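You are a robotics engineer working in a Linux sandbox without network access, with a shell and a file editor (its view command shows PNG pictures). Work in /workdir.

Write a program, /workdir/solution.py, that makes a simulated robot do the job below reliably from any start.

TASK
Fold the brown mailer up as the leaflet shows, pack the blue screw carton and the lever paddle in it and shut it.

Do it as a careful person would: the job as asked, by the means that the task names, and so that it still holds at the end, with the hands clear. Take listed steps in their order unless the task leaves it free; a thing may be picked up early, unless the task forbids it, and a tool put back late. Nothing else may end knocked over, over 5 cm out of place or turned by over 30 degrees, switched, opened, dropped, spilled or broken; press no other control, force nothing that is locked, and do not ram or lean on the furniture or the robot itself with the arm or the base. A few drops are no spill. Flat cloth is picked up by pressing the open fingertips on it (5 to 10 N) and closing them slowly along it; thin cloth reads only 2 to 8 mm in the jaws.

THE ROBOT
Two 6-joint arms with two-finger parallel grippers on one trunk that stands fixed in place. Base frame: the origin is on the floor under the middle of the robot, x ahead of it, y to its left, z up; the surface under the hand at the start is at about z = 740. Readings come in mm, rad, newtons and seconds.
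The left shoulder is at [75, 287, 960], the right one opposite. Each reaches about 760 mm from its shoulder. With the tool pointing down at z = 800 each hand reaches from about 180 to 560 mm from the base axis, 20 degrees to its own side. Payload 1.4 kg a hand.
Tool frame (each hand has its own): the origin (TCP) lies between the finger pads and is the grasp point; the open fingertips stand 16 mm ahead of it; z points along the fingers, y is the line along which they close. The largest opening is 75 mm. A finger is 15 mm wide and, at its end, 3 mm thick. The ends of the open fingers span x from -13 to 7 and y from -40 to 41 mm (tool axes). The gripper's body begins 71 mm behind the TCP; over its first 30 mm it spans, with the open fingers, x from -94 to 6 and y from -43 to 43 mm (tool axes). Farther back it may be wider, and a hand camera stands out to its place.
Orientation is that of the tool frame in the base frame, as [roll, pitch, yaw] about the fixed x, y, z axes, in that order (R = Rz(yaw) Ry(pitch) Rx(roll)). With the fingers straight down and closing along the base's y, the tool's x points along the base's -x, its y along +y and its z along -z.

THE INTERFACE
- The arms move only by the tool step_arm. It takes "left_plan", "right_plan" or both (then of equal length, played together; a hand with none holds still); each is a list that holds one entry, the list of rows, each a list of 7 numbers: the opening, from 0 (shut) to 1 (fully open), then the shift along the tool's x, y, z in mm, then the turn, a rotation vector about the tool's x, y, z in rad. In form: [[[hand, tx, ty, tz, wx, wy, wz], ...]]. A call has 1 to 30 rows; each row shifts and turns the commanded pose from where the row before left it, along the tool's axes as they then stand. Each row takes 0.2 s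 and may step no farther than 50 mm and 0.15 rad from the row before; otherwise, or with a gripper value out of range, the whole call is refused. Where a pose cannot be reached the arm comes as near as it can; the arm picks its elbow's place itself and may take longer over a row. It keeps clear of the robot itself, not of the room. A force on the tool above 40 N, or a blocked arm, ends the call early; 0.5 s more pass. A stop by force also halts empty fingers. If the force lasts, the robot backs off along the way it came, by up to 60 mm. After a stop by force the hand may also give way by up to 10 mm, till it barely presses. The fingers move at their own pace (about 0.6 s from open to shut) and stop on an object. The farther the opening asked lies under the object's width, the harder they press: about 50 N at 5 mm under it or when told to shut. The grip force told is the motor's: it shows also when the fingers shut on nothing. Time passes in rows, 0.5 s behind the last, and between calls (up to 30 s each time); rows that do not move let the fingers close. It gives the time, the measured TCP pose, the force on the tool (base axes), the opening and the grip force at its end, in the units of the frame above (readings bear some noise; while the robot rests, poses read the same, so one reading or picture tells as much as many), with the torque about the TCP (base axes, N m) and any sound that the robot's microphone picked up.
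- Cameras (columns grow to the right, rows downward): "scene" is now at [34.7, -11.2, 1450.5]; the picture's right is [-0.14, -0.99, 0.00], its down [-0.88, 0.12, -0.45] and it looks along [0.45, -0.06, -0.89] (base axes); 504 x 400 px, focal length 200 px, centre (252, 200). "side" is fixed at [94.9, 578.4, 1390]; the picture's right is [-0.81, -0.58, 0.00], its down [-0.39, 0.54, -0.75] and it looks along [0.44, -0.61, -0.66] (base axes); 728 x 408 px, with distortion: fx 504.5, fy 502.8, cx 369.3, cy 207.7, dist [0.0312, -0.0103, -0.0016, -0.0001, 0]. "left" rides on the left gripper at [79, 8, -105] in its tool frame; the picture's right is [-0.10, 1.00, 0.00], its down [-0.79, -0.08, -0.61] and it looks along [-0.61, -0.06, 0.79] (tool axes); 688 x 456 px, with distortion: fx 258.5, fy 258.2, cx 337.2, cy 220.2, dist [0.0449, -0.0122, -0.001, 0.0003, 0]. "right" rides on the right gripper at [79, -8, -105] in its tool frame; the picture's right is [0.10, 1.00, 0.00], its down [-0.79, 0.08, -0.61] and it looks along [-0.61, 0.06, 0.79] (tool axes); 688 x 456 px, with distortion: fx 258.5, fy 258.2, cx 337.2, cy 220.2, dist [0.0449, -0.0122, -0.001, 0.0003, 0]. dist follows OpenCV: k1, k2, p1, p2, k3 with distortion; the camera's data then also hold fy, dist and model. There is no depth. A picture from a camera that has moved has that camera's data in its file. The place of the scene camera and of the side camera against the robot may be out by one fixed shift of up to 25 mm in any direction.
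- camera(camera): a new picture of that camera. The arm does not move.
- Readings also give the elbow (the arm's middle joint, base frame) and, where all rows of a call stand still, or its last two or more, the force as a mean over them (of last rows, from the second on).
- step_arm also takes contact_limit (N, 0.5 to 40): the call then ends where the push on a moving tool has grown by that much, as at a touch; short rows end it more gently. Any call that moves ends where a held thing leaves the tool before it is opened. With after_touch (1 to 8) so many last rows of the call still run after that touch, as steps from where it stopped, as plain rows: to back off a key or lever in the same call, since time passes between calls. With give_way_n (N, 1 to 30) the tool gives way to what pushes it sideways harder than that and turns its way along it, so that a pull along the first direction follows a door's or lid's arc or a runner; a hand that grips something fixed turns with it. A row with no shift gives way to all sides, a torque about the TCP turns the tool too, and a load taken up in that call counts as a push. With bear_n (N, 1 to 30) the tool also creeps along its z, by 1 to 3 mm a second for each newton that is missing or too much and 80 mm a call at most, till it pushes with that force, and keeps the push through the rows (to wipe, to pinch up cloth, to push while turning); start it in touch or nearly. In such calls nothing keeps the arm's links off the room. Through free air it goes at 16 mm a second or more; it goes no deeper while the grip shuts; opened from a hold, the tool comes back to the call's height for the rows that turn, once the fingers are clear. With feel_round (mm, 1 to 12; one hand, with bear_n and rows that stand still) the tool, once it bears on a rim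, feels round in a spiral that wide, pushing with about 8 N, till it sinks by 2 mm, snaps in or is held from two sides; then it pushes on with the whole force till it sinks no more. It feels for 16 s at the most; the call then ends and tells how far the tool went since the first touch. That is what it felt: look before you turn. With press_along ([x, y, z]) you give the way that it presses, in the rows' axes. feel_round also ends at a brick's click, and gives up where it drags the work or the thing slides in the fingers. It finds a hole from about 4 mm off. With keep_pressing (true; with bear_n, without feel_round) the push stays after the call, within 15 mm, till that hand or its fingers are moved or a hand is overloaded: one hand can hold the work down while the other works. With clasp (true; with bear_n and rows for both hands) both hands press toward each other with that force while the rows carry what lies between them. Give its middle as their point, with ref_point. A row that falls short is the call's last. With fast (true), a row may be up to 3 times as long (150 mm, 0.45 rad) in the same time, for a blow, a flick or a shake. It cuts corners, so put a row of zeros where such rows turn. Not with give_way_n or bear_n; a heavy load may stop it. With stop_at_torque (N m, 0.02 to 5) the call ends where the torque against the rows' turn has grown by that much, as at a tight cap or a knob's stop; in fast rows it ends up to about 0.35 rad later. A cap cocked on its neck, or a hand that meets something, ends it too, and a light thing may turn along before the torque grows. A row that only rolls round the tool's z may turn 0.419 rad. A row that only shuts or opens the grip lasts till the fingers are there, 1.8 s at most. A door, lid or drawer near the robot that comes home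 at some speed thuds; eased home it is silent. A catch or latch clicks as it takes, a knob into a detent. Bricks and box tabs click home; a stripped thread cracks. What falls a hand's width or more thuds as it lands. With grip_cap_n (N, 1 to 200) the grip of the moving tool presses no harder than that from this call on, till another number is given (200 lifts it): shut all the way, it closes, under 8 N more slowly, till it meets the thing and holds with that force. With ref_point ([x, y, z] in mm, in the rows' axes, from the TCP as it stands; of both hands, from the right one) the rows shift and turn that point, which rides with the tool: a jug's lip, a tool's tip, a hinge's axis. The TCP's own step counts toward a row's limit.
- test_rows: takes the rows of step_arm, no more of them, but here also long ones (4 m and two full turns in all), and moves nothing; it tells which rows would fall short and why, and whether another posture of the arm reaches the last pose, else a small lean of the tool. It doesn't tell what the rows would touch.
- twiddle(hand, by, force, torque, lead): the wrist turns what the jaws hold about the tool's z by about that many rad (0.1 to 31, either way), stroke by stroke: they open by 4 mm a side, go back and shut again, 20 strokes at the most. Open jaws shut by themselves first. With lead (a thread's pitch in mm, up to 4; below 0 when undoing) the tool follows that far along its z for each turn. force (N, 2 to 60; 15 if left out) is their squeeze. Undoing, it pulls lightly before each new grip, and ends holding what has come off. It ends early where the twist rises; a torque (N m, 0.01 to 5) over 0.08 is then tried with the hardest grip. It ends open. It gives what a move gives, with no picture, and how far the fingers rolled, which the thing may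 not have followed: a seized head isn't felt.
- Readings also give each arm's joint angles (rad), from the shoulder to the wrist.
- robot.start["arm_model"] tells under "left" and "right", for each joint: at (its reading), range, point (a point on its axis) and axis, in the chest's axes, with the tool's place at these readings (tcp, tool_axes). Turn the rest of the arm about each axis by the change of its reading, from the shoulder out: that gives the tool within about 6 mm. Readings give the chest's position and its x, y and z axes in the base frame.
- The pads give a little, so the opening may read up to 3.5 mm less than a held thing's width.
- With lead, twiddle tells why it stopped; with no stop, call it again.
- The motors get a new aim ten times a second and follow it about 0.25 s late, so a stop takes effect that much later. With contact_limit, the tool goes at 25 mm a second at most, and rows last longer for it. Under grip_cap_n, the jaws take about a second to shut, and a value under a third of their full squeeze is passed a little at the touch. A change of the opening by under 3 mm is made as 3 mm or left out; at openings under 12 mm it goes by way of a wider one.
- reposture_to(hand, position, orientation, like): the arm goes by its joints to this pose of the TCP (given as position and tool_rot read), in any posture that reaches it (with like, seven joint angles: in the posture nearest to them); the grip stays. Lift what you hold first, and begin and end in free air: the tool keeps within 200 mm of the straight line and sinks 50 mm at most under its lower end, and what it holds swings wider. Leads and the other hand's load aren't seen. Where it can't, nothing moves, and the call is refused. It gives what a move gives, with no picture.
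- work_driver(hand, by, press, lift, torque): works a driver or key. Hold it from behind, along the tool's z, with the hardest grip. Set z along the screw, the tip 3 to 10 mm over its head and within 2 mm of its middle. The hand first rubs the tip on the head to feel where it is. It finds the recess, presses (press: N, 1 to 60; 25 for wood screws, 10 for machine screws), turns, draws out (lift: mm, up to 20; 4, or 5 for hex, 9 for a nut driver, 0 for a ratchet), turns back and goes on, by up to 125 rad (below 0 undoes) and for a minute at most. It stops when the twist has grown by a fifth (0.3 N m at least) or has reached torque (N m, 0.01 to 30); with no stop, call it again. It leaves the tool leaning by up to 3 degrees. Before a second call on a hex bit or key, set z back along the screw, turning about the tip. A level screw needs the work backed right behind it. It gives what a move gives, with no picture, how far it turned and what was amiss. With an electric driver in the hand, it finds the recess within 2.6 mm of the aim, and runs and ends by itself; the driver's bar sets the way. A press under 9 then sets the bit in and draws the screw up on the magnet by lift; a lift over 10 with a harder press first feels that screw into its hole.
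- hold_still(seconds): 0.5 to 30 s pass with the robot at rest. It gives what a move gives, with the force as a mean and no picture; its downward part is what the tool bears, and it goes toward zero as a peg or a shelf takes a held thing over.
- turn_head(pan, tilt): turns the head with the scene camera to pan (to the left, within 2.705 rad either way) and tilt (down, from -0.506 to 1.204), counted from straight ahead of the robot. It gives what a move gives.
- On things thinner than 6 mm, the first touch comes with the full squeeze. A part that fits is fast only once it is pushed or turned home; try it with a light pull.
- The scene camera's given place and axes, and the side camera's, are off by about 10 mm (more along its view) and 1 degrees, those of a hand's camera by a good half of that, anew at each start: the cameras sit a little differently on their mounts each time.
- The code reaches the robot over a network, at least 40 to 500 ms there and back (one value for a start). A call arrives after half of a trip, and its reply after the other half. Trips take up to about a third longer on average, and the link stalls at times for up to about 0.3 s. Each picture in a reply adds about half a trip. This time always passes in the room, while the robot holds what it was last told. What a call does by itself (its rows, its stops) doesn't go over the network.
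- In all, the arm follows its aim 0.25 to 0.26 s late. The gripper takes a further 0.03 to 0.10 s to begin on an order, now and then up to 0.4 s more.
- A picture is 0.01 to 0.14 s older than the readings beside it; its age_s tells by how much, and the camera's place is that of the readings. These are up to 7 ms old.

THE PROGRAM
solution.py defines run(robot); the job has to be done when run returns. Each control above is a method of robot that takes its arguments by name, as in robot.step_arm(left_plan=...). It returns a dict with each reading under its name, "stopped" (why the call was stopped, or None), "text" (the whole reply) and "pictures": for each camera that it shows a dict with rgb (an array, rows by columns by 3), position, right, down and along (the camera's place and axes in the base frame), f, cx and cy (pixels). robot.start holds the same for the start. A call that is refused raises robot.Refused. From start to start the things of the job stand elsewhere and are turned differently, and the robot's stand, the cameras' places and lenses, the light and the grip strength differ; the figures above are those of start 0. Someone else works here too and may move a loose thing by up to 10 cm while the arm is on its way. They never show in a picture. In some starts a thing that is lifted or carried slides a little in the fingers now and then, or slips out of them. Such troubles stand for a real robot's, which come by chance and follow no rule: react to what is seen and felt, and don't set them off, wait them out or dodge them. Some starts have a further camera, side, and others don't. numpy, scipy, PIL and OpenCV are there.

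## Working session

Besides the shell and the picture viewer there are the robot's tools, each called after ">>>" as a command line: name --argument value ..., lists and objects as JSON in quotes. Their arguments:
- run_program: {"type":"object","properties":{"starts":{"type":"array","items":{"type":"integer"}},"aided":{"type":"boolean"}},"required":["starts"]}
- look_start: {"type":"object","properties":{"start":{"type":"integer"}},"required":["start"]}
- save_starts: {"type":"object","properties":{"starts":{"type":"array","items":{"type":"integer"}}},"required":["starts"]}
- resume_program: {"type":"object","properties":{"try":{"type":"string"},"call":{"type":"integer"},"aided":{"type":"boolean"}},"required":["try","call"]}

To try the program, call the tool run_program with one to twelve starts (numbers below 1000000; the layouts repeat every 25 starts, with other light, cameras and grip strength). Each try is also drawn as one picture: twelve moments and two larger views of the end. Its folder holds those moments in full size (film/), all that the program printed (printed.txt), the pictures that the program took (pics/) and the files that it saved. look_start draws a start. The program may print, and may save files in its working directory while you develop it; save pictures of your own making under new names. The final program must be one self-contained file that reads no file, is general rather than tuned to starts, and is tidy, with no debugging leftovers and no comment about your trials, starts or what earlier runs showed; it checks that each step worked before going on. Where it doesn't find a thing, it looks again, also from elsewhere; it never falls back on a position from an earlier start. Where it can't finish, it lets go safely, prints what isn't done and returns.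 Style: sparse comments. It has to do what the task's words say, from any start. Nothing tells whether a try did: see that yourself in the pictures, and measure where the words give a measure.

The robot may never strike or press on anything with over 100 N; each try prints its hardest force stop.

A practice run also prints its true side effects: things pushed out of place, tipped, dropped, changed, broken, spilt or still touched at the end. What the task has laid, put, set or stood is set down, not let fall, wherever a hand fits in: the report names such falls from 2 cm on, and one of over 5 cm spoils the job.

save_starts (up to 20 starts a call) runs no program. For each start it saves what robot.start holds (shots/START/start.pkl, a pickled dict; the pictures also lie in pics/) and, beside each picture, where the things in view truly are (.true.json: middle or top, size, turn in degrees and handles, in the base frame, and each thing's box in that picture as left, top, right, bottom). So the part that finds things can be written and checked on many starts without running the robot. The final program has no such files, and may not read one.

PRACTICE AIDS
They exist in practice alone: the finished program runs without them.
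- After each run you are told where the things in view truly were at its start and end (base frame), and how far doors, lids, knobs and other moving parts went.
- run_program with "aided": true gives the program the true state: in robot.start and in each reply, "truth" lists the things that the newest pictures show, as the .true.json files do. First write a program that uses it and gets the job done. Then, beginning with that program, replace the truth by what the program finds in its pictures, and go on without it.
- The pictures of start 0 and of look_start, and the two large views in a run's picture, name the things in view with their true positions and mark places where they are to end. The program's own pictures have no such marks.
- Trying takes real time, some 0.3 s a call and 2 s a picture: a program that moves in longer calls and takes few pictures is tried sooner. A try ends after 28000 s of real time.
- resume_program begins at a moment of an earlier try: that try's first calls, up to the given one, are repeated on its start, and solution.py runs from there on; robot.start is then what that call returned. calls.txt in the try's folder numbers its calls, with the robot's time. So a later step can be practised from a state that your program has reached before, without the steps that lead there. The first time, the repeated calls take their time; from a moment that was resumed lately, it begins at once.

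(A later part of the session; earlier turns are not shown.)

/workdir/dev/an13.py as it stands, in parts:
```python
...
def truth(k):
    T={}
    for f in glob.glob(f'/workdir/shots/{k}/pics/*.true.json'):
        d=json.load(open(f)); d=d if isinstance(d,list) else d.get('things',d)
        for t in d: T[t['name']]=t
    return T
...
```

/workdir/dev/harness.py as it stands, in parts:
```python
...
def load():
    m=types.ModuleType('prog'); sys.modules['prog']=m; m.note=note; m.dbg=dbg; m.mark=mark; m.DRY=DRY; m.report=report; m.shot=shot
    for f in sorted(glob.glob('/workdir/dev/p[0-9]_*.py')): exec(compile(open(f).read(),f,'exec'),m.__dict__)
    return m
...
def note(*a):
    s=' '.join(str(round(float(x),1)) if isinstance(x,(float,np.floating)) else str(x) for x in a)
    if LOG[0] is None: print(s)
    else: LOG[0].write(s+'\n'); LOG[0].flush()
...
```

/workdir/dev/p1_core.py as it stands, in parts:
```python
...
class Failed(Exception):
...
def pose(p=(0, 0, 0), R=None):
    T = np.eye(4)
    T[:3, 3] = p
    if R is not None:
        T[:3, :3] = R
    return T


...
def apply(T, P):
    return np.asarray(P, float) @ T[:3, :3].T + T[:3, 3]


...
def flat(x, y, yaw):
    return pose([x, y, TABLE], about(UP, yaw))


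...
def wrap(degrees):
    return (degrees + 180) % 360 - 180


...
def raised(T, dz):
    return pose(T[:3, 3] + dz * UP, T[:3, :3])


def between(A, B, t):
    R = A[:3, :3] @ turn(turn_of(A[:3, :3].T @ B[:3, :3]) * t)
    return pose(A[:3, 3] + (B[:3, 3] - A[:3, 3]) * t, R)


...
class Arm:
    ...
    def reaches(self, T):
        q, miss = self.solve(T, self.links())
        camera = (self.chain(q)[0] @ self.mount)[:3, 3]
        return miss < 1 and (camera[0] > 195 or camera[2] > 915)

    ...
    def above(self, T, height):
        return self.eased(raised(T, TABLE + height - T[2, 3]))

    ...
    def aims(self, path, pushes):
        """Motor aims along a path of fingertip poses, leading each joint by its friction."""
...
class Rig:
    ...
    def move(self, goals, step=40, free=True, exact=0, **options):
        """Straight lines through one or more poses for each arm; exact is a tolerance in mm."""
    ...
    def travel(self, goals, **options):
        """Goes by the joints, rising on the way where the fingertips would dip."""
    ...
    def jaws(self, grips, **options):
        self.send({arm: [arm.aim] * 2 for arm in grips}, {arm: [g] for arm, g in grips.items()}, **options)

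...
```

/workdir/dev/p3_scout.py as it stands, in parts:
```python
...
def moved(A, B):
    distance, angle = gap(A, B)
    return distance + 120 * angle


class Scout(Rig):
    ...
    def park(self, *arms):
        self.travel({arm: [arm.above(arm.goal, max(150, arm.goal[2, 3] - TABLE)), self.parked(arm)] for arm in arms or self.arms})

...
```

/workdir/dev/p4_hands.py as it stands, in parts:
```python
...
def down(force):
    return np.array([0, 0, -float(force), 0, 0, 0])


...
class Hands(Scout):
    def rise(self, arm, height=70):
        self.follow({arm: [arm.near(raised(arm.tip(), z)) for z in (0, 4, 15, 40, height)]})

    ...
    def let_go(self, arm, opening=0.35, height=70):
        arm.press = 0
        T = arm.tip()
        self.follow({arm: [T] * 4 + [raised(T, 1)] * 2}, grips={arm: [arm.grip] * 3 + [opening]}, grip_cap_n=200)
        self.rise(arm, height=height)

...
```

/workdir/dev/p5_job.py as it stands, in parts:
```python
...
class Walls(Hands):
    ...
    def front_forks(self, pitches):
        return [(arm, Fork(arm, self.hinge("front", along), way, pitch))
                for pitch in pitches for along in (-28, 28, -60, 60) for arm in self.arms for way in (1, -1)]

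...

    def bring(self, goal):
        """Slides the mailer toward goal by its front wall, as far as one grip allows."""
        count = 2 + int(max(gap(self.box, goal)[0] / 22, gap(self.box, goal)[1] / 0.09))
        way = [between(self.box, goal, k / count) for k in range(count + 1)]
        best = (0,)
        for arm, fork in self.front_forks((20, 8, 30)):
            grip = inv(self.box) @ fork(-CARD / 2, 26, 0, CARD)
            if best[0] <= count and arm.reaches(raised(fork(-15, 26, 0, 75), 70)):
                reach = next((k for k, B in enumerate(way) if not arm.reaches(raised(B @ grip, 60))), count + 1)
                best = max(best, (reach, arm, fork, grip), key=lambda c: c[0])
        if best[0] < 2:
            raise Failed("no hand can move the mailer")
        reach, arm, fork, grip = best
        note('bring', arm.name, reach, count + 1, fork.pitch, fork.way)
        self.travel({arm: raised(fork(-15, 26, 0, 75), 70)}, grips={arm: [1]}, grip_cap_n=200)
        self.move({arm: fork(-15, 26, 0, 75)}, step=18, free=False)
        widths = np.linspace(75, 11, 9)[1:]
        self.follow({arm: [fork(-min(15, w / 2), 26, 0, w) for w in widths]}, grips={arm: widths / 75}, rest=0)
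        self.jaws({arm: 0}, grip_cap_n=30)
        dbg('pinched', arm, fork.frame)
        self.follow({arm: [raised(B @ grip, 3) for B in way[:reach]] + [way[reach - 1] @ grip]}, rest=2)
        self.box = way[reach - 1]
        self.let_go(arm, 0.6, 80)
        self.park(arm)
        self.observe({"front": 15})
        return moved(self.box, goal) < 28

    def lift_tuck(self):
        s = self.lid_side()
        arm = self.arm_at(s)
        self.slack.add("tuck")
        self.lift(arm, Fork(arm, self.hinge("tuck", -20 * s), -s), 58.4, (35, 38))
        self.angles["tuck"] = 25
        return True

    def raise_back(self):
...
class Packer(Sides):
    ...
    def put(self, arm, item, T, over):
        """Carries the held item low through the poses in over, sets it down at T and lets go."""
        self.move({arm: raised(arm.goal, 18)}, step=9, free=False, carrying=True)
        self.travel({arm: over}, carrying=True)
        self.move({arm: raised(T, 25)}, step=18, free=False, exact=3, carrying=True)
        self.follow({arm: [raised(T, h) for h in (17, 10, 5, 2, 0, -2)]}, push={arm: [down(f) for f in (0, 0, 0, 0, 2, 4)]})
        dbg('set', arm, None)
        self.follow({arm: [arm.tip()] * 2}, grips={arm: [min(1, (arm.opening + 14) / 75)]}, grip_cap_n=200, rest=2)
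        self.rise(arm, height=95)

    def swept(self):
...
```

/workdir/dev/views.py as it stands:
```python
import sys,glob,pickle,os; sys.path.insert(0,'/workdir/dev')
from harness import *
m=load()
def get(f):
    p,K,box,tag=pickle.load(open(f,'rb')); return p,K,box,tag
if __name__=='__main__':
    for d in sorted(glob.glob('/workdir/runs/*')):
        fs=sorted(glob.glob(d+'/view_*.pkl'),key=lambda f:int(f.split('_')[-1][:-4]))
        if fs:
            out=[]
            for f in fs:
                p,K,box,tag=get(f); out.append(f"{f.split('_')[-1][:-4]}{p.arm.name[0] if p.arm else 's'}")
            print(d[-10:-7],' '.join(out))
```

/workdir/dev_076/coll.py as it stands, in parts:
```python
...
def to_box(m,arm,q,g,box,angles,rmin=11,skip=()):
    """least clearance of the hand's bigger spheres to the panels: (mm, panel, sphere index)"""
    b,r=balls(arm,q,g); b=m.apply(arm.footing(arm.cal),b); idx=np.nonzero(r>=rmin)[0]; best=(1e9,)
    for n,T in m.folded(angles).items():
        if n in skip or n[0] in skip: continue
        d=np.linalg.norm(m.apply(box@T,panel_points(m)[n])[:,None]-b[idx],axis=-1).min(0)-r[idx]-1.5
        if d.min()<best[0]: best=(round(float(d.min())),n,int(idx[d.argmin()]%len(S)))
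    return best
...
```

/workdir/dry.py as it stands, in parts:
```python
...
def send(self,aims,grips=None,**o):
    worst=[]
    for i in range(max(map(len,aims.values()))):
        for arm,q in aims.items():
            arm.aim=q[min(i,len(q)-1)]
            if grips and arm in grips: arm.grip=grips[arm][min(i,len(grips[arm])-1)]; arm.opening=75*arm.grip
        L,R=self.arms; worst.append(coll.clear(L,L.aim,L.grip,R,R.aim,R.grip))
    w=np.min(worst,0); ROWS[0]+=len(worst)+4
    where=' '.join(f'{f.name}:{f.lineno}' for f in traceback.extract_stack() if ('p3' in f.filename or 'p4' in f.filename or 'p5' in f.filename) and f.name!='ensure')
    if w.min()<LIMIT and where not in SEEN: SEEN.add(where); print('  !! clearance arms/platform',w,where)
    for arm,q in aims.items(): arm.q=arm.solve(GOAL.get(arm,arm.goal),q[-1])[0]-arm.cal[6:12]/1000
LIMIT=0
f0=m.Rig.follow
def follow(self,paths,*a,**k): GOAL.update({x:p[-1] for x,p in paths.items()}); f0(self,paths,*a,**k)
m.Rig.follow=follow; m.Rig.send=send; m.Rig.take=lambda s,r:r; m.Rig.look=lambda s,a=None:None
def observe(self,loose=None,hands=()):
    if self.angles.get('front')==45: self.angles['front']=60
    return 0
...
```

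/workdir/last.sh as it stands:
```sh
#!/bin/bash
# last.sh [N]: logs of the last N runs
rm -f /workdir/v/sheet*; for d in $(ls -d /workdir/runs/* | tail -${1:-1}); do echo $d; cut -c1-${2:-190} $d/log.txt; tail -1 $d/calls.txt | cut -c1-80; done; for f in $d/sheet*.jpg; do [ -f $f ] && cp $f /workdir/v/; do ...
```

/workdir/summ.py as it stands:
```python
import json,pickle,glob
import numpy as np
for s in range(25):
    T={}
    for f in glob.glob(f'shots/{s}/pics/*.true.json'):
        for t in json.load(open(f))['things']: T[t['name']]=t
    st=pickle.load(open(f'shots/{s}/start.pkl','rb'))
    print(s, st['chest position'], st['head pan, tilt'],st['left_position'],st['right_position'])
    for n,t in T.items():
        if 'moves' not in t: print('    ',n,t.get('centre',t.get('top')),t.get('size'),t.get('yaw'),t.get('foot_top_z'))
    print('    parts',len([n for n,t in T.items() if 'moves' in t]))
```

```bash
cd /workdir; ./last.sh 2
```

```text
/workdir/runs/077_start0
#42 obs err [-7.1  5.2] -0.2 moved [ 0.  -0.1] -0.0 share 96  | 
calibration [0.5 1.  0.5 1.1 0.6 0.4 1.  0.8 0.6 0.6 0.5 1.2 0.5 0.6 0.4] [  1.6   1.7   3.5   5.2  -8.7  -0.2  -3.9  11.9   8.4  25.9 -37.2  31.3   4.4  -2.5  -9.4  14.6   1.2  -4.6   2.4  
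gauge [-10.6  -4.9] -0.8 edge 230.0
== cal call 43 t 68.6
STEP 0
== move the screw carton aside call 43 t 68.6
search screw carton 85 [394. 280.] 152.0
search screw carton 94 [398.  279.5] 156.0
#50 picked | box -0 -0 0 |  | tip -1 -1 4 off -1 -1 -1 F -1 3 -6 o46 g12
#54 set | box -0 -0 0 |  | tip -423 226 5 off -0 -2 2 F 3 1 -12 o46 g12
search screw carton 83 [313. 532.] 0.0
STEP 1
== move the lever paddle aside call 58 t 96.1
search lever paddle 90 [ 382. -341.] -112.0
search lever paddle 83 [ 383. -340.] -112.0
#65 picked | box -0 -0 0 |  | tip 14 -0 4 off -0 -0 -1 F -1 1 -5 o36 g18
#69 set | box -0 -0 0 |  | tip 372 -235 5 off -1 -1 3 F 0 3 -13 o36 g18
search lever paddle 85 [ 394. -458.] 180.0
STEP 2
== lift the front wall call 73 t 121.8
#75 obs err [-0.2  0.1] 0.0 moved [-0.2  0.1] 0.0 share 69  | 
lift 8 28
#84 stroke | box -0 -1 -0 | front=37 | tip 25 2 21 off -4 2 0 F -12 8 -31 o68 g9
#87 stroke | box 0 -2 -0 | front=61 | tip 22 1 24 off -4 1 -1 F -16 14 -31 o63 g8
#90 stroke | box -0 -3 -0 | front=96 | tip 14 1 16 off -8 1 -7 F -12 11 -29 o38 g0
#94 obs err [-0.3 -0.1] 0.3 moved [ 0.2 -1.6] 0.3 share 93 front:49/49 | front=49
STEP 3
== turn the mailer sideways call 94 t 162.9
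bring left 13 13 20 1
  [ 97 STOPPED stopped in row 8 (left hand): the held thing left the tool; the comman forces before [0.5, -0.5, 4.3] [0.8, -1.5, -0.9] after [0.5, 0.6, -0.2] [-0.1, 0.3, -0.1] ]
  [ 98 STOPPED stopped in row 1 (left hand): the held thing left the tool; the comman forces before [0.5, 0.6, -0.2] [-0.1, 0.3, -0.1] after [-0.4, 0.4, 2.0] [-0.2, 0.3, -1.3] ]
#100 pinched | box 8 18 -0 | front=87 | tip -13 10 37 off -13 10 11 F -1 4 -5 o3 g30
#105 obs err [ 0.5 -0.5] -0.1 moved [10.4 22.8] -1.9 share 86 front:50/49 | front=49
== turn the mailer sideways call 105 t 189.3
bring right 4 4 20 1
#109 pinched | box 6 24 -1 | front=85 | tip -19 11 41 off -19 11 15 F -2 1 -8 o3 g31
#114 obs err [-0.1 -0.3] 0.6 moved [10.2 45.1] -1.2 share 84 front:50/49 | front=49
== turn the mailer sideways call 114 t 208.7
bring left 5 5 20 1
#118 pinched | box 4 -0 -1 | front=90 | tip 1 2 30 off 1 2 4 F -11 -7 1 o2 g28
#123 obs err [-0.2 -0. ] 0.7 moved [ 6.4 27. ] -1.0 share 87 front:50/49 | front=49
Traceback (most recent call last):
  File "/workdir/dev/harness.py", line 71, in run
    try: f(robot)
         ~^^^^^^^
  File "solution.py", line 6, in run
    j=begin(robot,m); go(j)
                      ~~^^^
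  File "/workdir/dev/harness.py", line 117, in go
    note('STEP',k); j.ensure(*step)
                    ~~~~~~~~^^^^^^^
  File "/workdir/dev/p5_job.py", line 586, in ensure
    raise Failed(f"could not {what}")
prog.Failed: could not turn the mailer sideways

== end call 123 t 233.4
real s 229.2 {'step_arm': array([ 90., 194., 232.]), 'turn_head': array([1., 1., 1.]), 'camera': array([32., 23.,  0.])}
123 233.6 s camera
/workdir/runs/077_start4
#42 obs err [-8.2 35.5] 0.5 moved [ 0.1 -0. ] 0.0 share 58  | 
calibration [1.1 1.4 1.1 0.6 1.5 0.6 0.7 1.  0.9 0.5 1.1 0.7 1.6 1.1 0.7] [  0.3  -0.7  -6.2  12.6   3.3   1.2  -1.4 -19.9  24.5  17.3  -7.1 -31.2   4.9  -2.1   4.3  -3.7   3.1   5.   -0.8  
gauge [-8.4 -1.7] -0.3 edge 233.0
== cal call 43 t 65.7
STEP 0
== move the screw carton aside call 43 t 65.7
search screw carton 80 [412. 283.] 56.0
search screw carton 95 [414.5 290. ] 60.0
#50 picked | box 0 0 0 |  | tip 1 -0 5 off 1 -0 0 F 1 -0 -7 o45 g12
#54 set | box 0 0 0 |  | tip -319 -371 7 off 1 -1 4 F -1 2 -15 o45 g12
  [ 55 STOPPED stopped in row 2 (left hand): the force on the tool passed its limit a forces before [-0.6, 0.2, 12.3] [-5.4, 3.4, -1.9] after [-1.1, -0.6, 3.9] [-0.4, -0.5, -0.3] ]
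move the screw carton aside a move was cut short: stopped in row 2 (left hand): the force on the tool passed its limit at 40 N (the readings are from after the stop); the commanded pose is n
#61 obs err [-0.   0.1] 0.0 moved [-0.   0.1] 0.0 share 97  | 
== move the screw carton aside call 61 t 98.1
search screw carton 79 [388. 457.] 4.0
STEP 1
== move the lever paddle aside call 63 t 99.9
search lever paddle 87 [ 418. -335.] 180.0
search lever paddle 79 [ 417.5 -337. ] -176.0
#70 picked | box 0 -0 -0 |  | tip 13 1 4 off -1 1 -1 F -0 -1 -6 o36 g19
#74 set | box 0 -0 -0 |  | tip 360 251 5 off 0 -0 2 F -2 -1 -13 o36 g19
search lever paddle 83 [ 394. -464.] 172.0
STEP 2
== lift the front wall call 78 t 121.9
#80 obs err [0.1 0. ] -0.2 moved [ 0.1 -0. ] -0.2 share 50  | 
lift 0 28
#88 stroke | box -0 -1 0 | front=38 | tip 26 -2 20 off -4 -2 1 F -6 -2 -31 o66 g10
#91 stroke | box -0 -3 0 | front=62 | tip 23 -2 23 off -2 -2 -0 F -10 -10 -31 o62 g9
#94 stroke | box -0 -4 0 | front=125 | tip 5 -2 5 off -17 -2 -16 F -7 -9 -27 o4 g0
#98 obs err [-0.2 -0.2] -0.1 moved [-0.4 -4.4] 0.1 share 95 front:63/63 | front=63
STEP 3
== turn the mailer sideways call 98 t 162.4
bring left 11 11 20 -1
#102 pinched | box -2 9 0 | front=88 | tip -7 -2 30 off -7 -2 4 F -9 1 -2 o2 g29
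#107 obs err [-0.2 -0. ] -0.2 moved [-11.   15.4] 0.5 share 87 front:63/63 | front=63
STEP 4
== lift the tuck flap call 107 t 182.2
#109 obs err [ 0.  -0.1] -0.2 moved [ 0.2 -0.1] 0.0 share 86  | 
lift 0 28
#115 stroke | box -1 1 0 | tuck flap=44 | tip 24 2 21 off -4 2 -1 F -17 17 -31 o65 g8
#118 stroke | box -1 3 0 | tuck flap=65 | tip 23 2 20 off -3 2 -2 F -17 18 -31 o58 g9
STEP 5
== raise the back wall call 120 t 206.2
#127 obs err [ 0.3 -0.5] -0.2 moved [-0.4  2.8] 0.0 share 74  | tuck flap=30
#131 up | box -0 0 0 | back=105 lid=10 | tip -11 -9 51 off -2 1 -0 F -7 8 -7 o0 g39
#133 flatten [145.  53.] | box -0 0 0 | back=145 Lbe=-23 lid=-40 Rbe=-23 tuck flap=11 | tip -44 -7 31 off 0 1 0 F -9 1 -14 o0 g41
#134 flatten [146.  54.] | box -0 0 0 |  | tip -44 -7 30 off -1 -1 -0 F -10 -1 -18 o0 g40
#135 flatten [147.  52.] | box -0 0 0 |  | tip -44 -8 29 off 0 -0 -1 F -11 -1 -18 o0 g40
#136 flatten [147.  53.] | box -0 0 0 | Lbe=-25 Rbe=-25 | tip -44 -8 29 off -1 -1 -0 F -10 -1 -18 o0 g40
#137 flatten [147.  53.] | box -0 0 0 |  | tip -45 -8 29 off -0 1 0 F -10 -1 -18 o0 g40
#142 obs err [-0.3 -0.5] -0.3 moved [ 0.4 -0.2] -0.1 share 78 back:81/80 lid:-20/-20 tuck flap:23/22 Rbe:-11/-11 Lbe:-14/-11 | back=80 Lbe=-11 lid=-20 Rbe=-11 tuck flap=22
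STEP 6
== raise the front wall call 142 t 248.5
#154 flatten [146.  56.] | box 0 1 0 | front=145 Lfe=-22 Rfe=-22 | tip -46 -39 31 off -1 0 -3 F -9 -3 -13 o0 g38
#155 flatten [152.  56.] | box -1 1 0 | front=150 Lfe=-36 Rfe=-36 | tip -49 -39 26 off -3 0 -5 F -9 4 -16 o0 g37
#156 flatten [160.  55.] | box -1 1 0 | front=157 Lfe=-60 Rfe=-64 | tip -52 -38 19 off -2 1 -7 F -7 3 -18 o0 g38
#157 flatten [160.  55.] | box -1 1 0 |  | tip -52 -38 18 off -0 0 -1 F -7 2 -21 o0 g38
#158 flatten [160.  55.] | box -1 1 0 | Rfe=-66 | tip -52 -39 19 off -0 -0 0 F -7 2 -21 o0 g38
#163 obs err [ 0.5 -0.6] -0.2 moved [-0.2  0.1] 0.0 share 76 front:91/91 back:81/80 lid:-21/-20 Rfe:-35/-34 Lfe:-31/-31 | front=91 Lfe=-31 Rfe=-34
STEP 7
== turn the mailer square call 163 t 287.3
bring right 19 19 20 -1
#167 pinched | box 36 -187 -10 | back=100 lid=-14 tuck flap=26 | tip -5 -2 21 off -5 -2 -5 F -20 13 3 o0 g17
#172 obs err [-69.2 241.3] 94.3 moved [0. 0.] -0.0 share 0 front:108/90 | back=81 lid=-16
turn the mailer square the mailer is not in sight
#178 obs err [-69.2 241.3] 94.3 moved [0. 0.] -0.0 share 0 back:126/81 Lfe:-12/-31 lid:-6/-16 Lbe:-1/-11 tuck flap:23/26 Rfe:-15/-34 Rbe:-2/-11 front:104/90 | 
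y", line 69, in observe
    raise Failed("the mailer is not in sight")
prog.Failed: the mailer is not in sight

During handling of the above exception, another exception occurred:

Traceback (most recent call last):
  File "/workdir/dev/harness.py", line 71, in run
    try: f(robot)
         ~^^^^^^^
  File "solution.py", line 6, in run
    j=begin(robot,m); go(j)
                      ~~^^^
  File "/workdir/dev/harness.py", line 117, in go
    note('STEP',k); j.ensure(*step)
                    ~~~~~~~~^^^^^^^
  File "/workdir/dev/p5_job.py", line 585, in ensure
    self.recover()
    ~~~~~~~~~~~~^^
  File "/workdir/dev/p5_job.py", line 574, in recover
    self.observe(dict.fromkeys(self.slack, 15))
    ~~~~~~~~~~~~^^^^^^^^^^^^^^^^^^^^^^^^^^^^^^^
  File "/workdir/dev/p3_scout.py", line 69, in observe
    raise Failed("the mailer is not in sight")
prog.Failed: the mailer is not in sight

== end call 178 t 324.1
real s 322.1 {'step_arm': array([140., 278., 323.]), 'turn_head': array([1., 1., 1.]), 'camera': array([37., 27.,  0.])}
178 324.2 s camera
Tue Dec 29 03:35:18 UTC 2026
```

View /workdir/runs/077_start4/film.png

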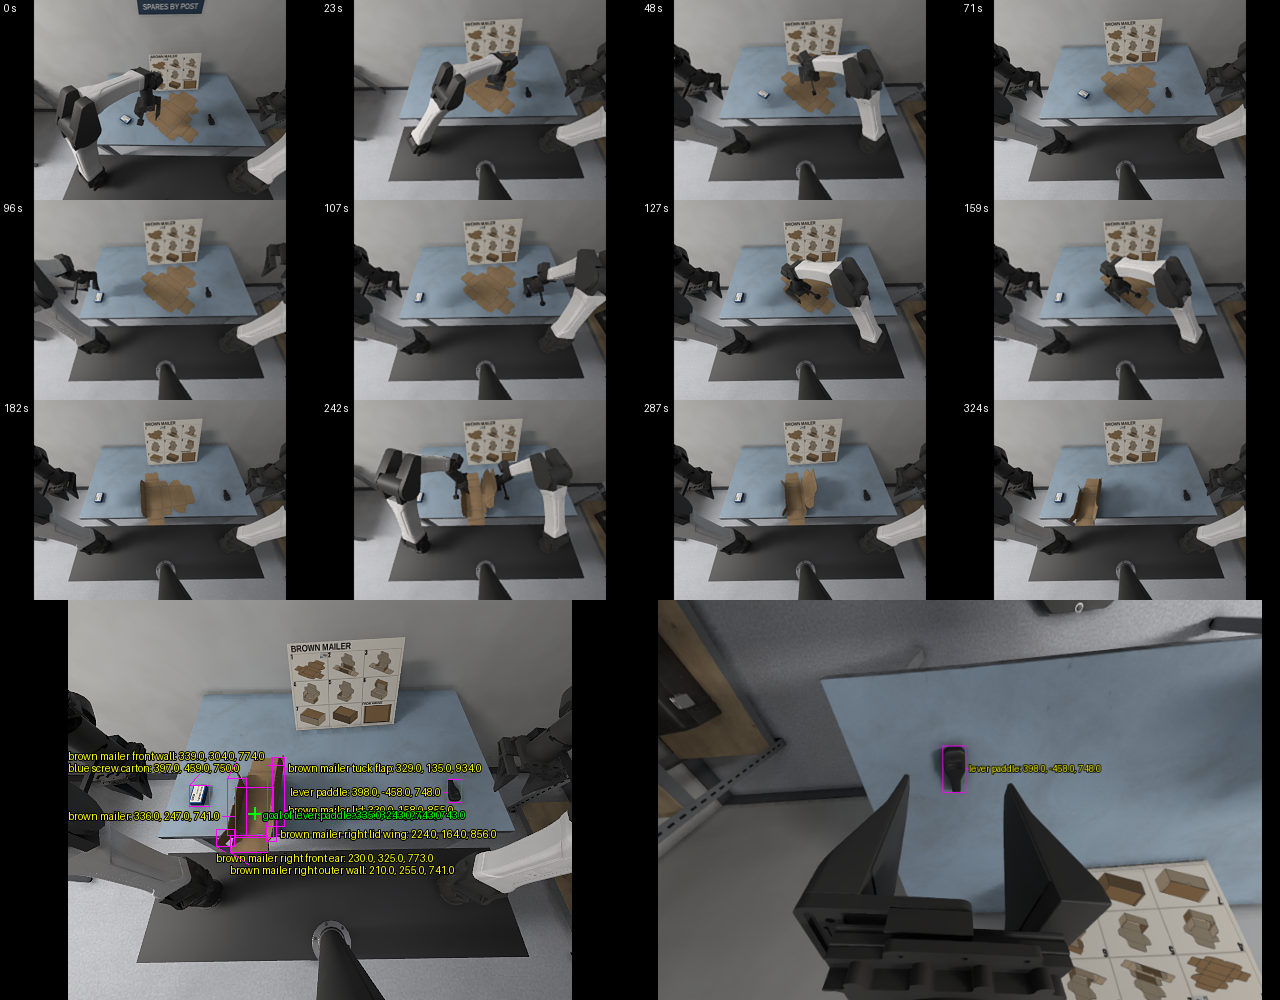

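```bash
cd /workdir; cat > dev/an16.py <<'E'
import sys,pickle; sys.path.insert(0,'/workdir/dev')
from an13 import *
class R: pass
for k in range(25):
    r=R(); r.start=S=pickle.load(open(f'/workdir/shots/{k}/start.pkl','rb')); j=Job(r); b=truth(k)['brown mailer']; j.box=flat(*b['centre'][:2],b['yaw'])
    out=[]
    for pitch in (0,8,16,24,30):
        best=(0,0,'')
        for arm,f in j.front_forks((pitch,)):
            if not all(map(arm.reaches,(raised(f(-5,3,0,75),75),f(-12,3,-3,60)))): continue
            top=0
            for a in range(20,60,3):
                if arm.reaches(f(-5,3,a,75)) and arm.reaches(f(-8,3,a,30)): top=a
                else: break
            best=max(best,(min(top,47),round(f.force),arm.name[0]+str(f.way)))
        out.append(best)
    print(k,b['centre'][:2],wrap(b['yaw']+90),*out)
E
python dev/an16.py; python summ.py 2>/dev/null | cut -c1-150 | sed -n '10p;13p'
```

```text
0 [409.0, -14.0] 30.0 (41, 28, 'l1') (47, 28, 'l1') (47, 27, 'l1') (47, 21, 'l1') (47, 18, 'l1')
1 [423.0, -30.0] 19.0 (29, 28, 'r1') (35, 28, 'l1') (47, 27, 'l1') (47, 21, 'l1') (47, 19, 'l1')
2 [396.0, -123.0] -14.0 (44, 28, 'r-1') (47, 28, 'r-1') (47, 28, 'r-1') (47, 28, 'r-1') (47, 28, 'r-1')
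3 [449.0, -89.0] 11.0 (29, 28, 'r1') (29, 28, 'r1') (29, 28, 'r-1') (32, 28, 'r-1') (38, 17, 'l1')
4 [449.0, -25.0] -43.0 (44, 28, 'r-1') (47, 28, 'r-1') (47, 26, 'r-1') (47, 20, 'r-1') (47, 18, 'r-1')
5 [333.0, 52.0] 26.0 (47, 28, 'l1') (47, 28, 'l1') (47, 28, 'l1') (47, 22, 'l1') (47, 19, 'l1')
6 [440.0, 163.0] -129.0 (47, 28, 'l-1') (47, 28, 'l-1') (47, 28, 'l-1') (47, 23, 'l-1') (47, 20, 'l-1')
7 [423.0, -167.0] 65.0 (44, 28, 'r1') (47, 28, 'r1') (47, 28, 'r1') (47, 28, 'r1') (47, 27, 'r1')
8 [426.0, -13.0] 11.0 (29, 28, 'r1') (32, 28, 'l1') (41, 28, 'l1') (47, 23, 'l1') (47, 20, 'l1')
9 [405.0, -69.0] -92.0 (47, 28, 'r-1') (47, 28, 'r-1') (47, 26, 'r-1') (47, 22, 'r-1') (47, 20, 'r-1')
10 [544.0, -71.0] -134.0 (0, 0, '') (0, 0, '') (0, 0, '') (0, 0, '') (47, 13, 'l-1')
11 [441.0, 53.0] 36.0 (44, 28, 'l1') (47, 28, 'l1') (47, 28, 'l1') (47, 22, 'l1') (47, 19, 'l1')
12 [435.0, 82.0] -13.0 (32, 28, 'l-1') (29, 28, 'l1') (32, 28, 'l1') (38, 20, 'r-1') (47, 17, 'r-1')
13 [447.0, -45.0] -55.0 (47, 28, 'r-1') (47, 28, 'r-1') (47, 26, 'r-1') (47, 20, 'r-1') (47, 18, 'r-1')
14 [422.0, 19.0] -19.0 (29, 28, 'r-1') (38, 28, 'r-1') (47, 28, 'r-1') (47, 22, 'r-1') (47, 19, 'r-1')
15 [395.0, 48.0] 34.0 (47, 28, 'l1') (47, 28, 'l1') (47, 28, 'l1') (47, 24, 'l1') (47, 20, 'l1')
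16 [402.0, -59.0] 26.0 (32, 28, 'r1') (44, 28, 'l1') (47, 25, 'l1') (47, 20, 'l1') (47, 17, 'l1')
17 [357.0, -41.0] 39.0 (47, 28, 'l1') (47, 28, 'l1') (47, 27, 'l1') (47, 19, 'l1') (47, 17, 'l1')
18 [464.0, 69.0] 12.0 (29, 28, 'l1') (32, 28, 'l1') (38, 28, 'l1') (44, 26, 'l1') (47, 23, 'l1')
19 [338.0, -75.0] 23.0 (47, 28, 'l1') (47, 28, 'l1') (47, 27, 'l1') (47, 20, 'l1') (47, 28, 'r-1')
20 [371.0, 19.0] -31.0 (47, 28, 'r-1') (47, 28, 'r-1') (47, 28, 'r-1') (47, 22, 'r-1') (47, 19, 'r-1')
21 [474.0, -111.0] -8.0 (32, 28, 'r1') (32, 28, 'r-1') (35, 28, 'r-1') (38, 28, 'r-1') (41, 27, 'r-1')
22 [512.0, -150.0] -119.0 (0, 0, '') (0, 0, '') (0, 0, '') (47, 19, 'r-1') (47, 18, 'r-1')
23 [434.0, 96.0] -40.0 (32, 28, 'l1') (29, 28, 'l1') (47, 21, 'r-1') (47, 17, 'r-1') (47, 15, 'r-1')
24 [446.0, -204.0] 54.0 (41, 28, 'r1') (44, 28, 'r1') (47, 28, 'r1') (47, 28, 'r1') (47, 28, 'r1')
     brown mailer inside [427.0, -29.0, 743.0] [142.0, 86.0] -71.0 None
2 [0.1, -0.1, 960.0] [-0.175, 1.042] [267.3, 63.6, 1009.3] [217.7, -510.7, 969.9]
```

```bash
cd /workdir; python - <<'E'
s=open('dev/p5_job.py').read()
a=s.index("    def bring(self, goal):"); b=s.index("    def lift_tuck(self):")
s=s[:a]+'''    def bring(self, goal):
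        """Slides the mailer toward goal by its front wall, as far as one grip allows."""
        angle = np.radians(self.angles["front"])
        recoil = pose([0, 11 / np.tan(angle) + 28 * np.cos(angle), 0])
        count = 2 + int(max(gap(self.box, goal)[0] / 22, gap(self.box, goal)[1] / 0.09))
        way = [between(self.box, goal @ inv(recoil), k / count) for k in range(count + 1)]
        best = (0,)
        for arm, fork in self.front_forks((20, 8, 30)):
            grip = inv(self.box) @ fork(-CARD / 2, 30, 0, CARD)
            if best[0] <= count and arm.reaches(raised(fork(-15, 26, 0, 75), 70)):
                reach = next((k for k, B in enumerate(way) if not arm.reaches(raised(B @ grip, 56))), count + 1)
                best = max(best, (reach, arm, fork), key=lambda c: c[0])
        if best[0] < 2:
            raise Failed("no hand can move the mailer")
        reach, arm, fork = best
        note('bring', arm.name, reach, count + 1, fork.pitch, fork.way)
        astride = fork(-15, 26, 0, 75)
        self.travel({arm: [arm.above(astride, h) for h in ((250, 170, 96) if "lid" in self.slack else (96,))]}, grips={arm: [1]}, grip_cap_n=200)
        self.move({arm: astride}, step=18, free=False)
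        widths = np.linspace(75, 11, 9)[1:]
        self.follow({arm: [fork(-min(15, w / 2), 26, 0, w) for w in widths]}, grips={arm: widths / 75}, rest=0)
        self.jaws({arm: 0}, grip_cap_n=30)
        dbg('pinched', arm, fork.frame)
        if DRY[0]: arm.opening = 3
        if not 0.8 < arm.opening < 9:
            raise Failed("the jaws missed the front wall")
        grip = inv(self.box) @ fork(-CARD / 2, apply(inv(fork.frame), arm.tip()[:3, 3])[2], 0, CARD)
        self.follow({arm: [raised(B @ grip, 3) for B in way[:reach]] + [way[reach - 1] @ grip]}, rest=2)
        self.box = way[reach - 1] @ recoil
        self.let_go(arm, 0.7, 80)
        self.park(arm)
        self.observe({"front": 15})
        return moved(self.box, goal) < 25

'''+s[b:]
s=s.replace('''        self.follow({arm: [raised(T, h) for h in (17, 10, 5, 2, 0, -2)]}, push={arm: [down(f) for f in (0, 0, 0, 0, 2, 4)]})
        dbg('set', arm, None)
        self.follow({arm: [arm.tip()] * 2}, grips={arm: [min(1, (arm.opening + 14) / 75)]}, grip_cap_n=200, rest=2)
        self.rise(arm, height=95)
''','''        self.follow({arm: [raised(T, h) for h in (17, 10, 5, 2, 0)]}, rest=2)
        dbg('set', arm, None)
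        self.let_go(arm, min(1, (arm.opening + 14) / 75), 95)
''')
open('dev/p5_job.py','w').write(s)
s=open('dry.py').read()
s=s.replace("    w=np.min(worst,0);","""        if FREE[0] and self.box is not None and self.slack:
            for arm in aims: hits.append(coll.to_box(m,arm,arm.aim,arm.grip,self.box,self.angles,rmin=0))
    w=np.min(worst,0);""").replace("    worst=[]\n","    worst=[]; hits=[(99,)]\n")
s=s.replace("    for arm,q in aims.items(): arm.q=arm.solve","    h=min(hits,key=lambda h:h[0])\n    if h[0]<BOXLIM and where+'b' not in SEEN: SEEN.add(where+'b'); print('  !! mailer',h,where)\n    for arm,q in aims.items(): arm.q=arm.solve")
s=s.replace("GOAL.update({x:p[-1] for x,p in paths.items()}); f0(self,paths,*a,**k)","GOAL.update({x:p[-1] for x,p in paths.items()}); FREE[0]=k.get('free') and '-b' in sys.argv; f0(self,paths,*a,**k); FREE[0]=False")
s=s.replace("LIMIT=0","LIMIT=0; FREE=[False]; BOXLIM=6")
open('dry.py','w').write(s)
E
(python dry.py 4 -q -b &  python dry.py 0 -q -b > /tmp/d0; wait; cat /tmp/d0)
```

```text
layout 4 edge 242.0 [449.0, -25.0] -43.0
  !! mailer (-1, ('wing', -1), 7) fold_lid_flaps:545 take_lid:434
  !! mailer (3, 'tuck', 2) fold_lid_flaps:549 fold_tuck:477 fold_flap:463
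  !! mailer (1, 'tuck', 0) fold_lid_flaps:550
  !! mailer (-7, ('wing', 1), 2) fold_lid_flaps:555 fold_wing:483 fold_flap:463
  !! mailer (-7, ('wing', -1), 2) fold_lid_flaps:560 fold_wing:483 fold_flap:463
  !! mailer (-6, 'lid', 1) close:569 shut_lid:498
layout 0 edge 242.0 [409.0, -14.0] 30.0
  !! mailer (-1, ('wing', -1), 7) fold_lid_flaps:545 take_lid:434
  !! mailer (4, 'tuck', 2) fold_lid_flaps:549 fold_tuck:477 fold_flap:463
  !! mailer (1, 'tuck', 0) fold_lid_flaps:550
  !! mailer (-6, ('wing', 1), 2) fold_lid_flaps:555 fold_wing:483 fold_flap:463
  !! mailer (-7, ('wing', -1), 2) fold_lid_flaps:560 fold_wing:483 fold_flap:463
  !! mailer (-5, 'lid', 0) close:569 shut_lid:498
```

>>> run_program --starts '[2,7]' --aided true

```text
start 2: the program ran to its end; ended at 998 s after 495 calls; force stops 2, the hardest at 40 N; side effects: sp screws broken; picture: runs/078_start2/film.png
truly, at the start (base frame, mm): brown mailer middle [396.0, -123.0, 741.0], turned -104.0 degrees; blue screw carton middle [472.0, 226.0, 750.0], turned 32.0 degrees; brown mailer inside top [400.0, -124.0, 743.0], turned -104.0 degrees; lever paddle middle [532.0, -405.0, 748.0], turned -69.0 degrees; brown mailer left front ear middle [339.0, 10.0, 741.0], turned to -0.0 degrees (shut 90.0, open 0.0); brown mailer left wall top middle [436.0, 34.0, 741.0], turned to 0.0 degrees (shut 90.0, open 0.0); brown mailer front wall middle [310.0, -101.0, 741.0], turned to 0.0 degrees (shut 90.0, open 0.0); brown mailer left outer wall middle [427.0, -1.0, 741.0], turned to -0.0 degrees (shut 90.0, open 0.0); brown mailer left inner wall middle [444.0, 68.0, 741.0], turned to 0.0 degrees (shut 90.0, open 0.0); brown mailer right inner wall middle [348.0, -314.0, 741.0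], turned to 0.0 degrees (shut 90.0, open 0.0); brown mailer right wall top middle [356.0, -280.0, 741.0], turned to 0.0 degrees (shut 90.0, open 0.0); brown mailer left back ear middle [509.0, -33.0, 741.0], turned to 0.0 degrees (shut 90.0, open 0.0); brown mailer right outer wall middle [365.0, -245.0, 741.0], turned to -0.0 degrees (shut 90.0, open 0.0); brown mailer right front ear middle [283.0, -213.0, 741.0], turned to -0.0 degrees (shut 90.0, open 0.0); brown mailer back wall middle [482.0, -145.0, 741.0], turned to -0.0 degrees (shut 90.0, open 0.0); brown mailer right back ear middle [453.0, -256.0, 741.0], turned to 0.0 degrees (shut 90.0, open 0.0)
truly, at the end (base frame, mm): brown mailer middle [423.0, 228.0, 741.0], turned -109.0 degrees; blue screw carton middle [441.0, 174.0, 753.0], turned 70.0 degrees; brown mailer inside top [427.0, 226.0, 743.0], turned -109.0 degrees; lever paddle middle [542.0, -404.0, 748.0], turned -91.0 degrees; brown mailer left front ear middle [424.0, 323.0, 773.0], turned to 89.5 degrees (shut 90.0, open 0.0); brown mailer left wall top middle [454.0, 313.0, 807.0], turned to 81.5 degrees (shut 90.0, open 0.0); brown mailer front wall middle [370.0, 247.0, 774.0], turned to 89.5 degrees (shut 90.0, open 0.0); brown mailer left outer wall middle [455.0, 316.0, 774.0], turned to 89.6 degrees (shut 90.0, open 0.0); brown mailer left inner wall middle [452.0, 309.0, 776.0], turned to 97.8 degrees (shut 90.0, open 0.0); brown mailer left lid wing middle [532.0, 302.0, 858.0], turned to -0.4 degrees (shut 90.0, open 0.0); brown mailer left back ear middle [484.0, 302.0, 773.0], turned to 89.5 degrees (shut 90.0, open 0.0); brown mailer tuck flap middle [505.0, 199.0, 935.0], turned to 45.4 degrees (shut 90.0, open 0.0); brown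 mailer lid middle [497.0, 202.0, 858.0], turned to -20.6 degrees (shut 90.0, open 0.0); brown mailer right wall top middle [393.0, 143.0, 806.0], turned to 93.7 degrees (shut 90.0, open 0.0); brown mailer back wall middle [477.0, 209.0, 774.0], turned to 89.0 degrees (shut 90.0, open 0.0); brown mailer right inner wall middle [395.0, 146.0, 774.0], turned to 85.7 degrees (shut 90.0, open 0.0)
truly, parts that move: brown mailer left front ear turns from 90 (shut) to 0 (open) degrees: -0 at the start, -59.3 to 152.3 on the way, 89.5 at the end; brown mailer left wall top turns from 90 (shut) to 0 (open) degrees: 0 at the start, 0 to 97 on the way, 81.5 at the end; brown mailer front wall turns from 90 (shut) to 0 (open) degrees: 0 at the start, 0 to 157.4 on the way, 89.5 at the end; brown mailer left outer wall turns from 90 (shut) to 0 (open) degrees: -0 at the start, -0.1 to 90.4 on the way, 89.6 at the end; brown mailer left inner wall turns from 90 (shut) to 0 (open) degrees: 0 at the start, 0 to 99 on the way, 97.8 at the end; brown mailer right inner wall turns from 90 (shut) to 0 (open) degrees: 0 at the start, -0.1 to 125.1 on the way, 85.7 at the end; brown mailer right wall top turns from 90 (shut) to 0 (open) degrees: 0 at the start, -0.1 to 95 on the way, 93.7 at the end; brown mailer left back ear turns from 90 (shut) to 0 (open) degrees: 0 at the start, -28.2 to 172 on the way, 89.5 at the end

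start 7: the program ran to its end; ended at 667 s after 321 calls; force stops 3, the hardest at 40 N; side effects: sp screws broken; picture: runs/078_start7/film.png
truly, at the start (base frame, mm): brown mailer middle [423.0, -167.0, 741.0], turned -25.0 degrees; blue screw carton middle [339.0, 257.0, 750.0], turned 139.0 degrees; brown mailer inside top [425.0, -163.0, 743.0], turned -25.0 degrees; lever paddle middle [400.0, -535.0, 748.0], turned 35.0 degrees; brown mailer left front ear middle [282.0, -198.0, 741.0], turned to -0.0 degrees (shut 90.0, open 0.0); brown mailer front wall middle [386.0, -247.0, 741.0], turned to 0.0 degrees (shut 90.0, open 0.0); brown mailer left outer wall middle [309.0, -114.0, 741.0], turned to -0.0 degrees (shut 90.0, open 0.0); brown mailer left wall top middle [276.0, -99.0, 741.0], turned to -0.0 degrees (shut 90.0, open 0.0); brown mailer left inner wall middle [244.0, -84.0, 741.0], turned to -0.0 degrees (shut 90.0, open 0.0); brown mailer right front ear middle [491.0, -295.0, 741.0], turned to -0.0 degrees (shut 90.0, open 0.0); brown mailer left back ear middle [355.0, -39.0, 741.0], turned to 0.0 degrees (shut 90.0, open 0.0); brown mailer back wall middle [461.0, -86.0, 741.0], turned to -0.0 degrees (shut 90.0, open 0.0); brown mailer right outer wall middle [538.0, -220.0, 741.0], turned to -0.0 degrees (shut 90.0, open 0.0); brown mailer right wall top middle [570.0, -235.0, 741.0], turned to 0.0 degrees (shut 90.0, open 0.0); brown mailer right back ear middle [564.0, -135.0, 741.0], turned to 0.0 degrees (shut 90.0, open 0.0); brown mailer right inner wall middle [602.0, -249.0, 741.0], turned to 0.0 degrees (shut 90.0, open 0.0)
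truly, at the end (base frame, mm): brown mailer middle [311.0, -341.0, 794.0], turned -86.0 degrees; blue screw carton middle [395.0, 455.0, 750.0], turned 180.0 degrees; brown mailer inside top [314.0, -341.0, 791.0], turned -86.0 degrees; lever paddle middle [400.0, -535.0, 748.0], turned 35.0 degrees; brown mailer right front ear middle [336.0, -432.0, 837.0], turned to 83.0 degrees (shut 90.0, open 0.0); brown mailer front wall middle [320.0, -340.0, 861.0], turned to 85.7 degrees (shut 90.0, open 0.0); brown mailer right outer wall middle [343.0, -453.0, 803.0], turned to 50.0 degrees (shut 90.0, open 0.0); brown mailer right inner wall middle [381.0, -441.0, 818.0], turned to 70.9 degrees (shut 90.0, open 0.0); brown mailer right wall top middle [371.0, -472.0, 813.0], turned to 40.0 degrees (shut 90.0, open 0.0); brown mailer right back ear middle [363.0, -428.0, 772.0], turned to 87.4 degrees (shut 90.0, open 0.0); brown mailer left front ear middle [322.0, -247.0, 838.0], turned to 84.3 degrees (shut 90.0, open 0.0); brown mailer back wall middle [363.0, -337.0, 748.0], turned to 80.6 degrees (shut 90.0, open 0.0); brown mailer right lid wing middle [457.0, -436.0, 748.0], turned to -0.6 degrees (shut 90.0, open 0.0); brown mailer left back ear middle [350.0, -245.0, 773.0], turned to 84.6 degrees (shut 90.0, open 0.0); brown mailer left outer wall middle [302.0, -215.0, 795.0], turned to 0.8 degrees (shut 90.0, open 0.0); brown mailer lid middle [449.0, -330.0, 748.0], turned to -18.3 degrees (shut 90.0, open 0.0)
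truly, parts that move: brown mailer left front ear turns from 90 (shut) to 0 (open) degrees: -0 at the start, -72.9 to 157.1 on the way, 84.3 at the end; brown mailer front wall turns from 90 (shut) to 0 (open) degrees: 0 at the start, 0 to 159.5 on the way, 85.7 at the end; brown mailer left outer wall turns from 90 (shut) to 0 (open) degrees: -0 at the start, -0 to 2.3 on the way, 0.8 at the end; brown mailer left wall top turns from 90 (shut) to 0 (open) degrees: -0 at the start, -0 to -0 on the way, 0 at the end; brown mailer left inner wall turns from 90 (shut) to 0 (open) degrees: -0 at the start, -0 to -0 on the way, -0 at the end; brown mailer right front ear turns from 90 (shut) to 0 (open) degrees: -0 at the start, -65 to 146.2 on the way, 83 at the end; brown mailer left back ear turns from 90 (shut) to 0 (open) degrees: 0 at the start, -29 to 171.1 on the way, 84.6 at the end; brown mailer back wall turns from 90 (shut) to 0 (open) degrees: -0 at the start, -0 to 147.4 on the way, 80.6 at the end
```

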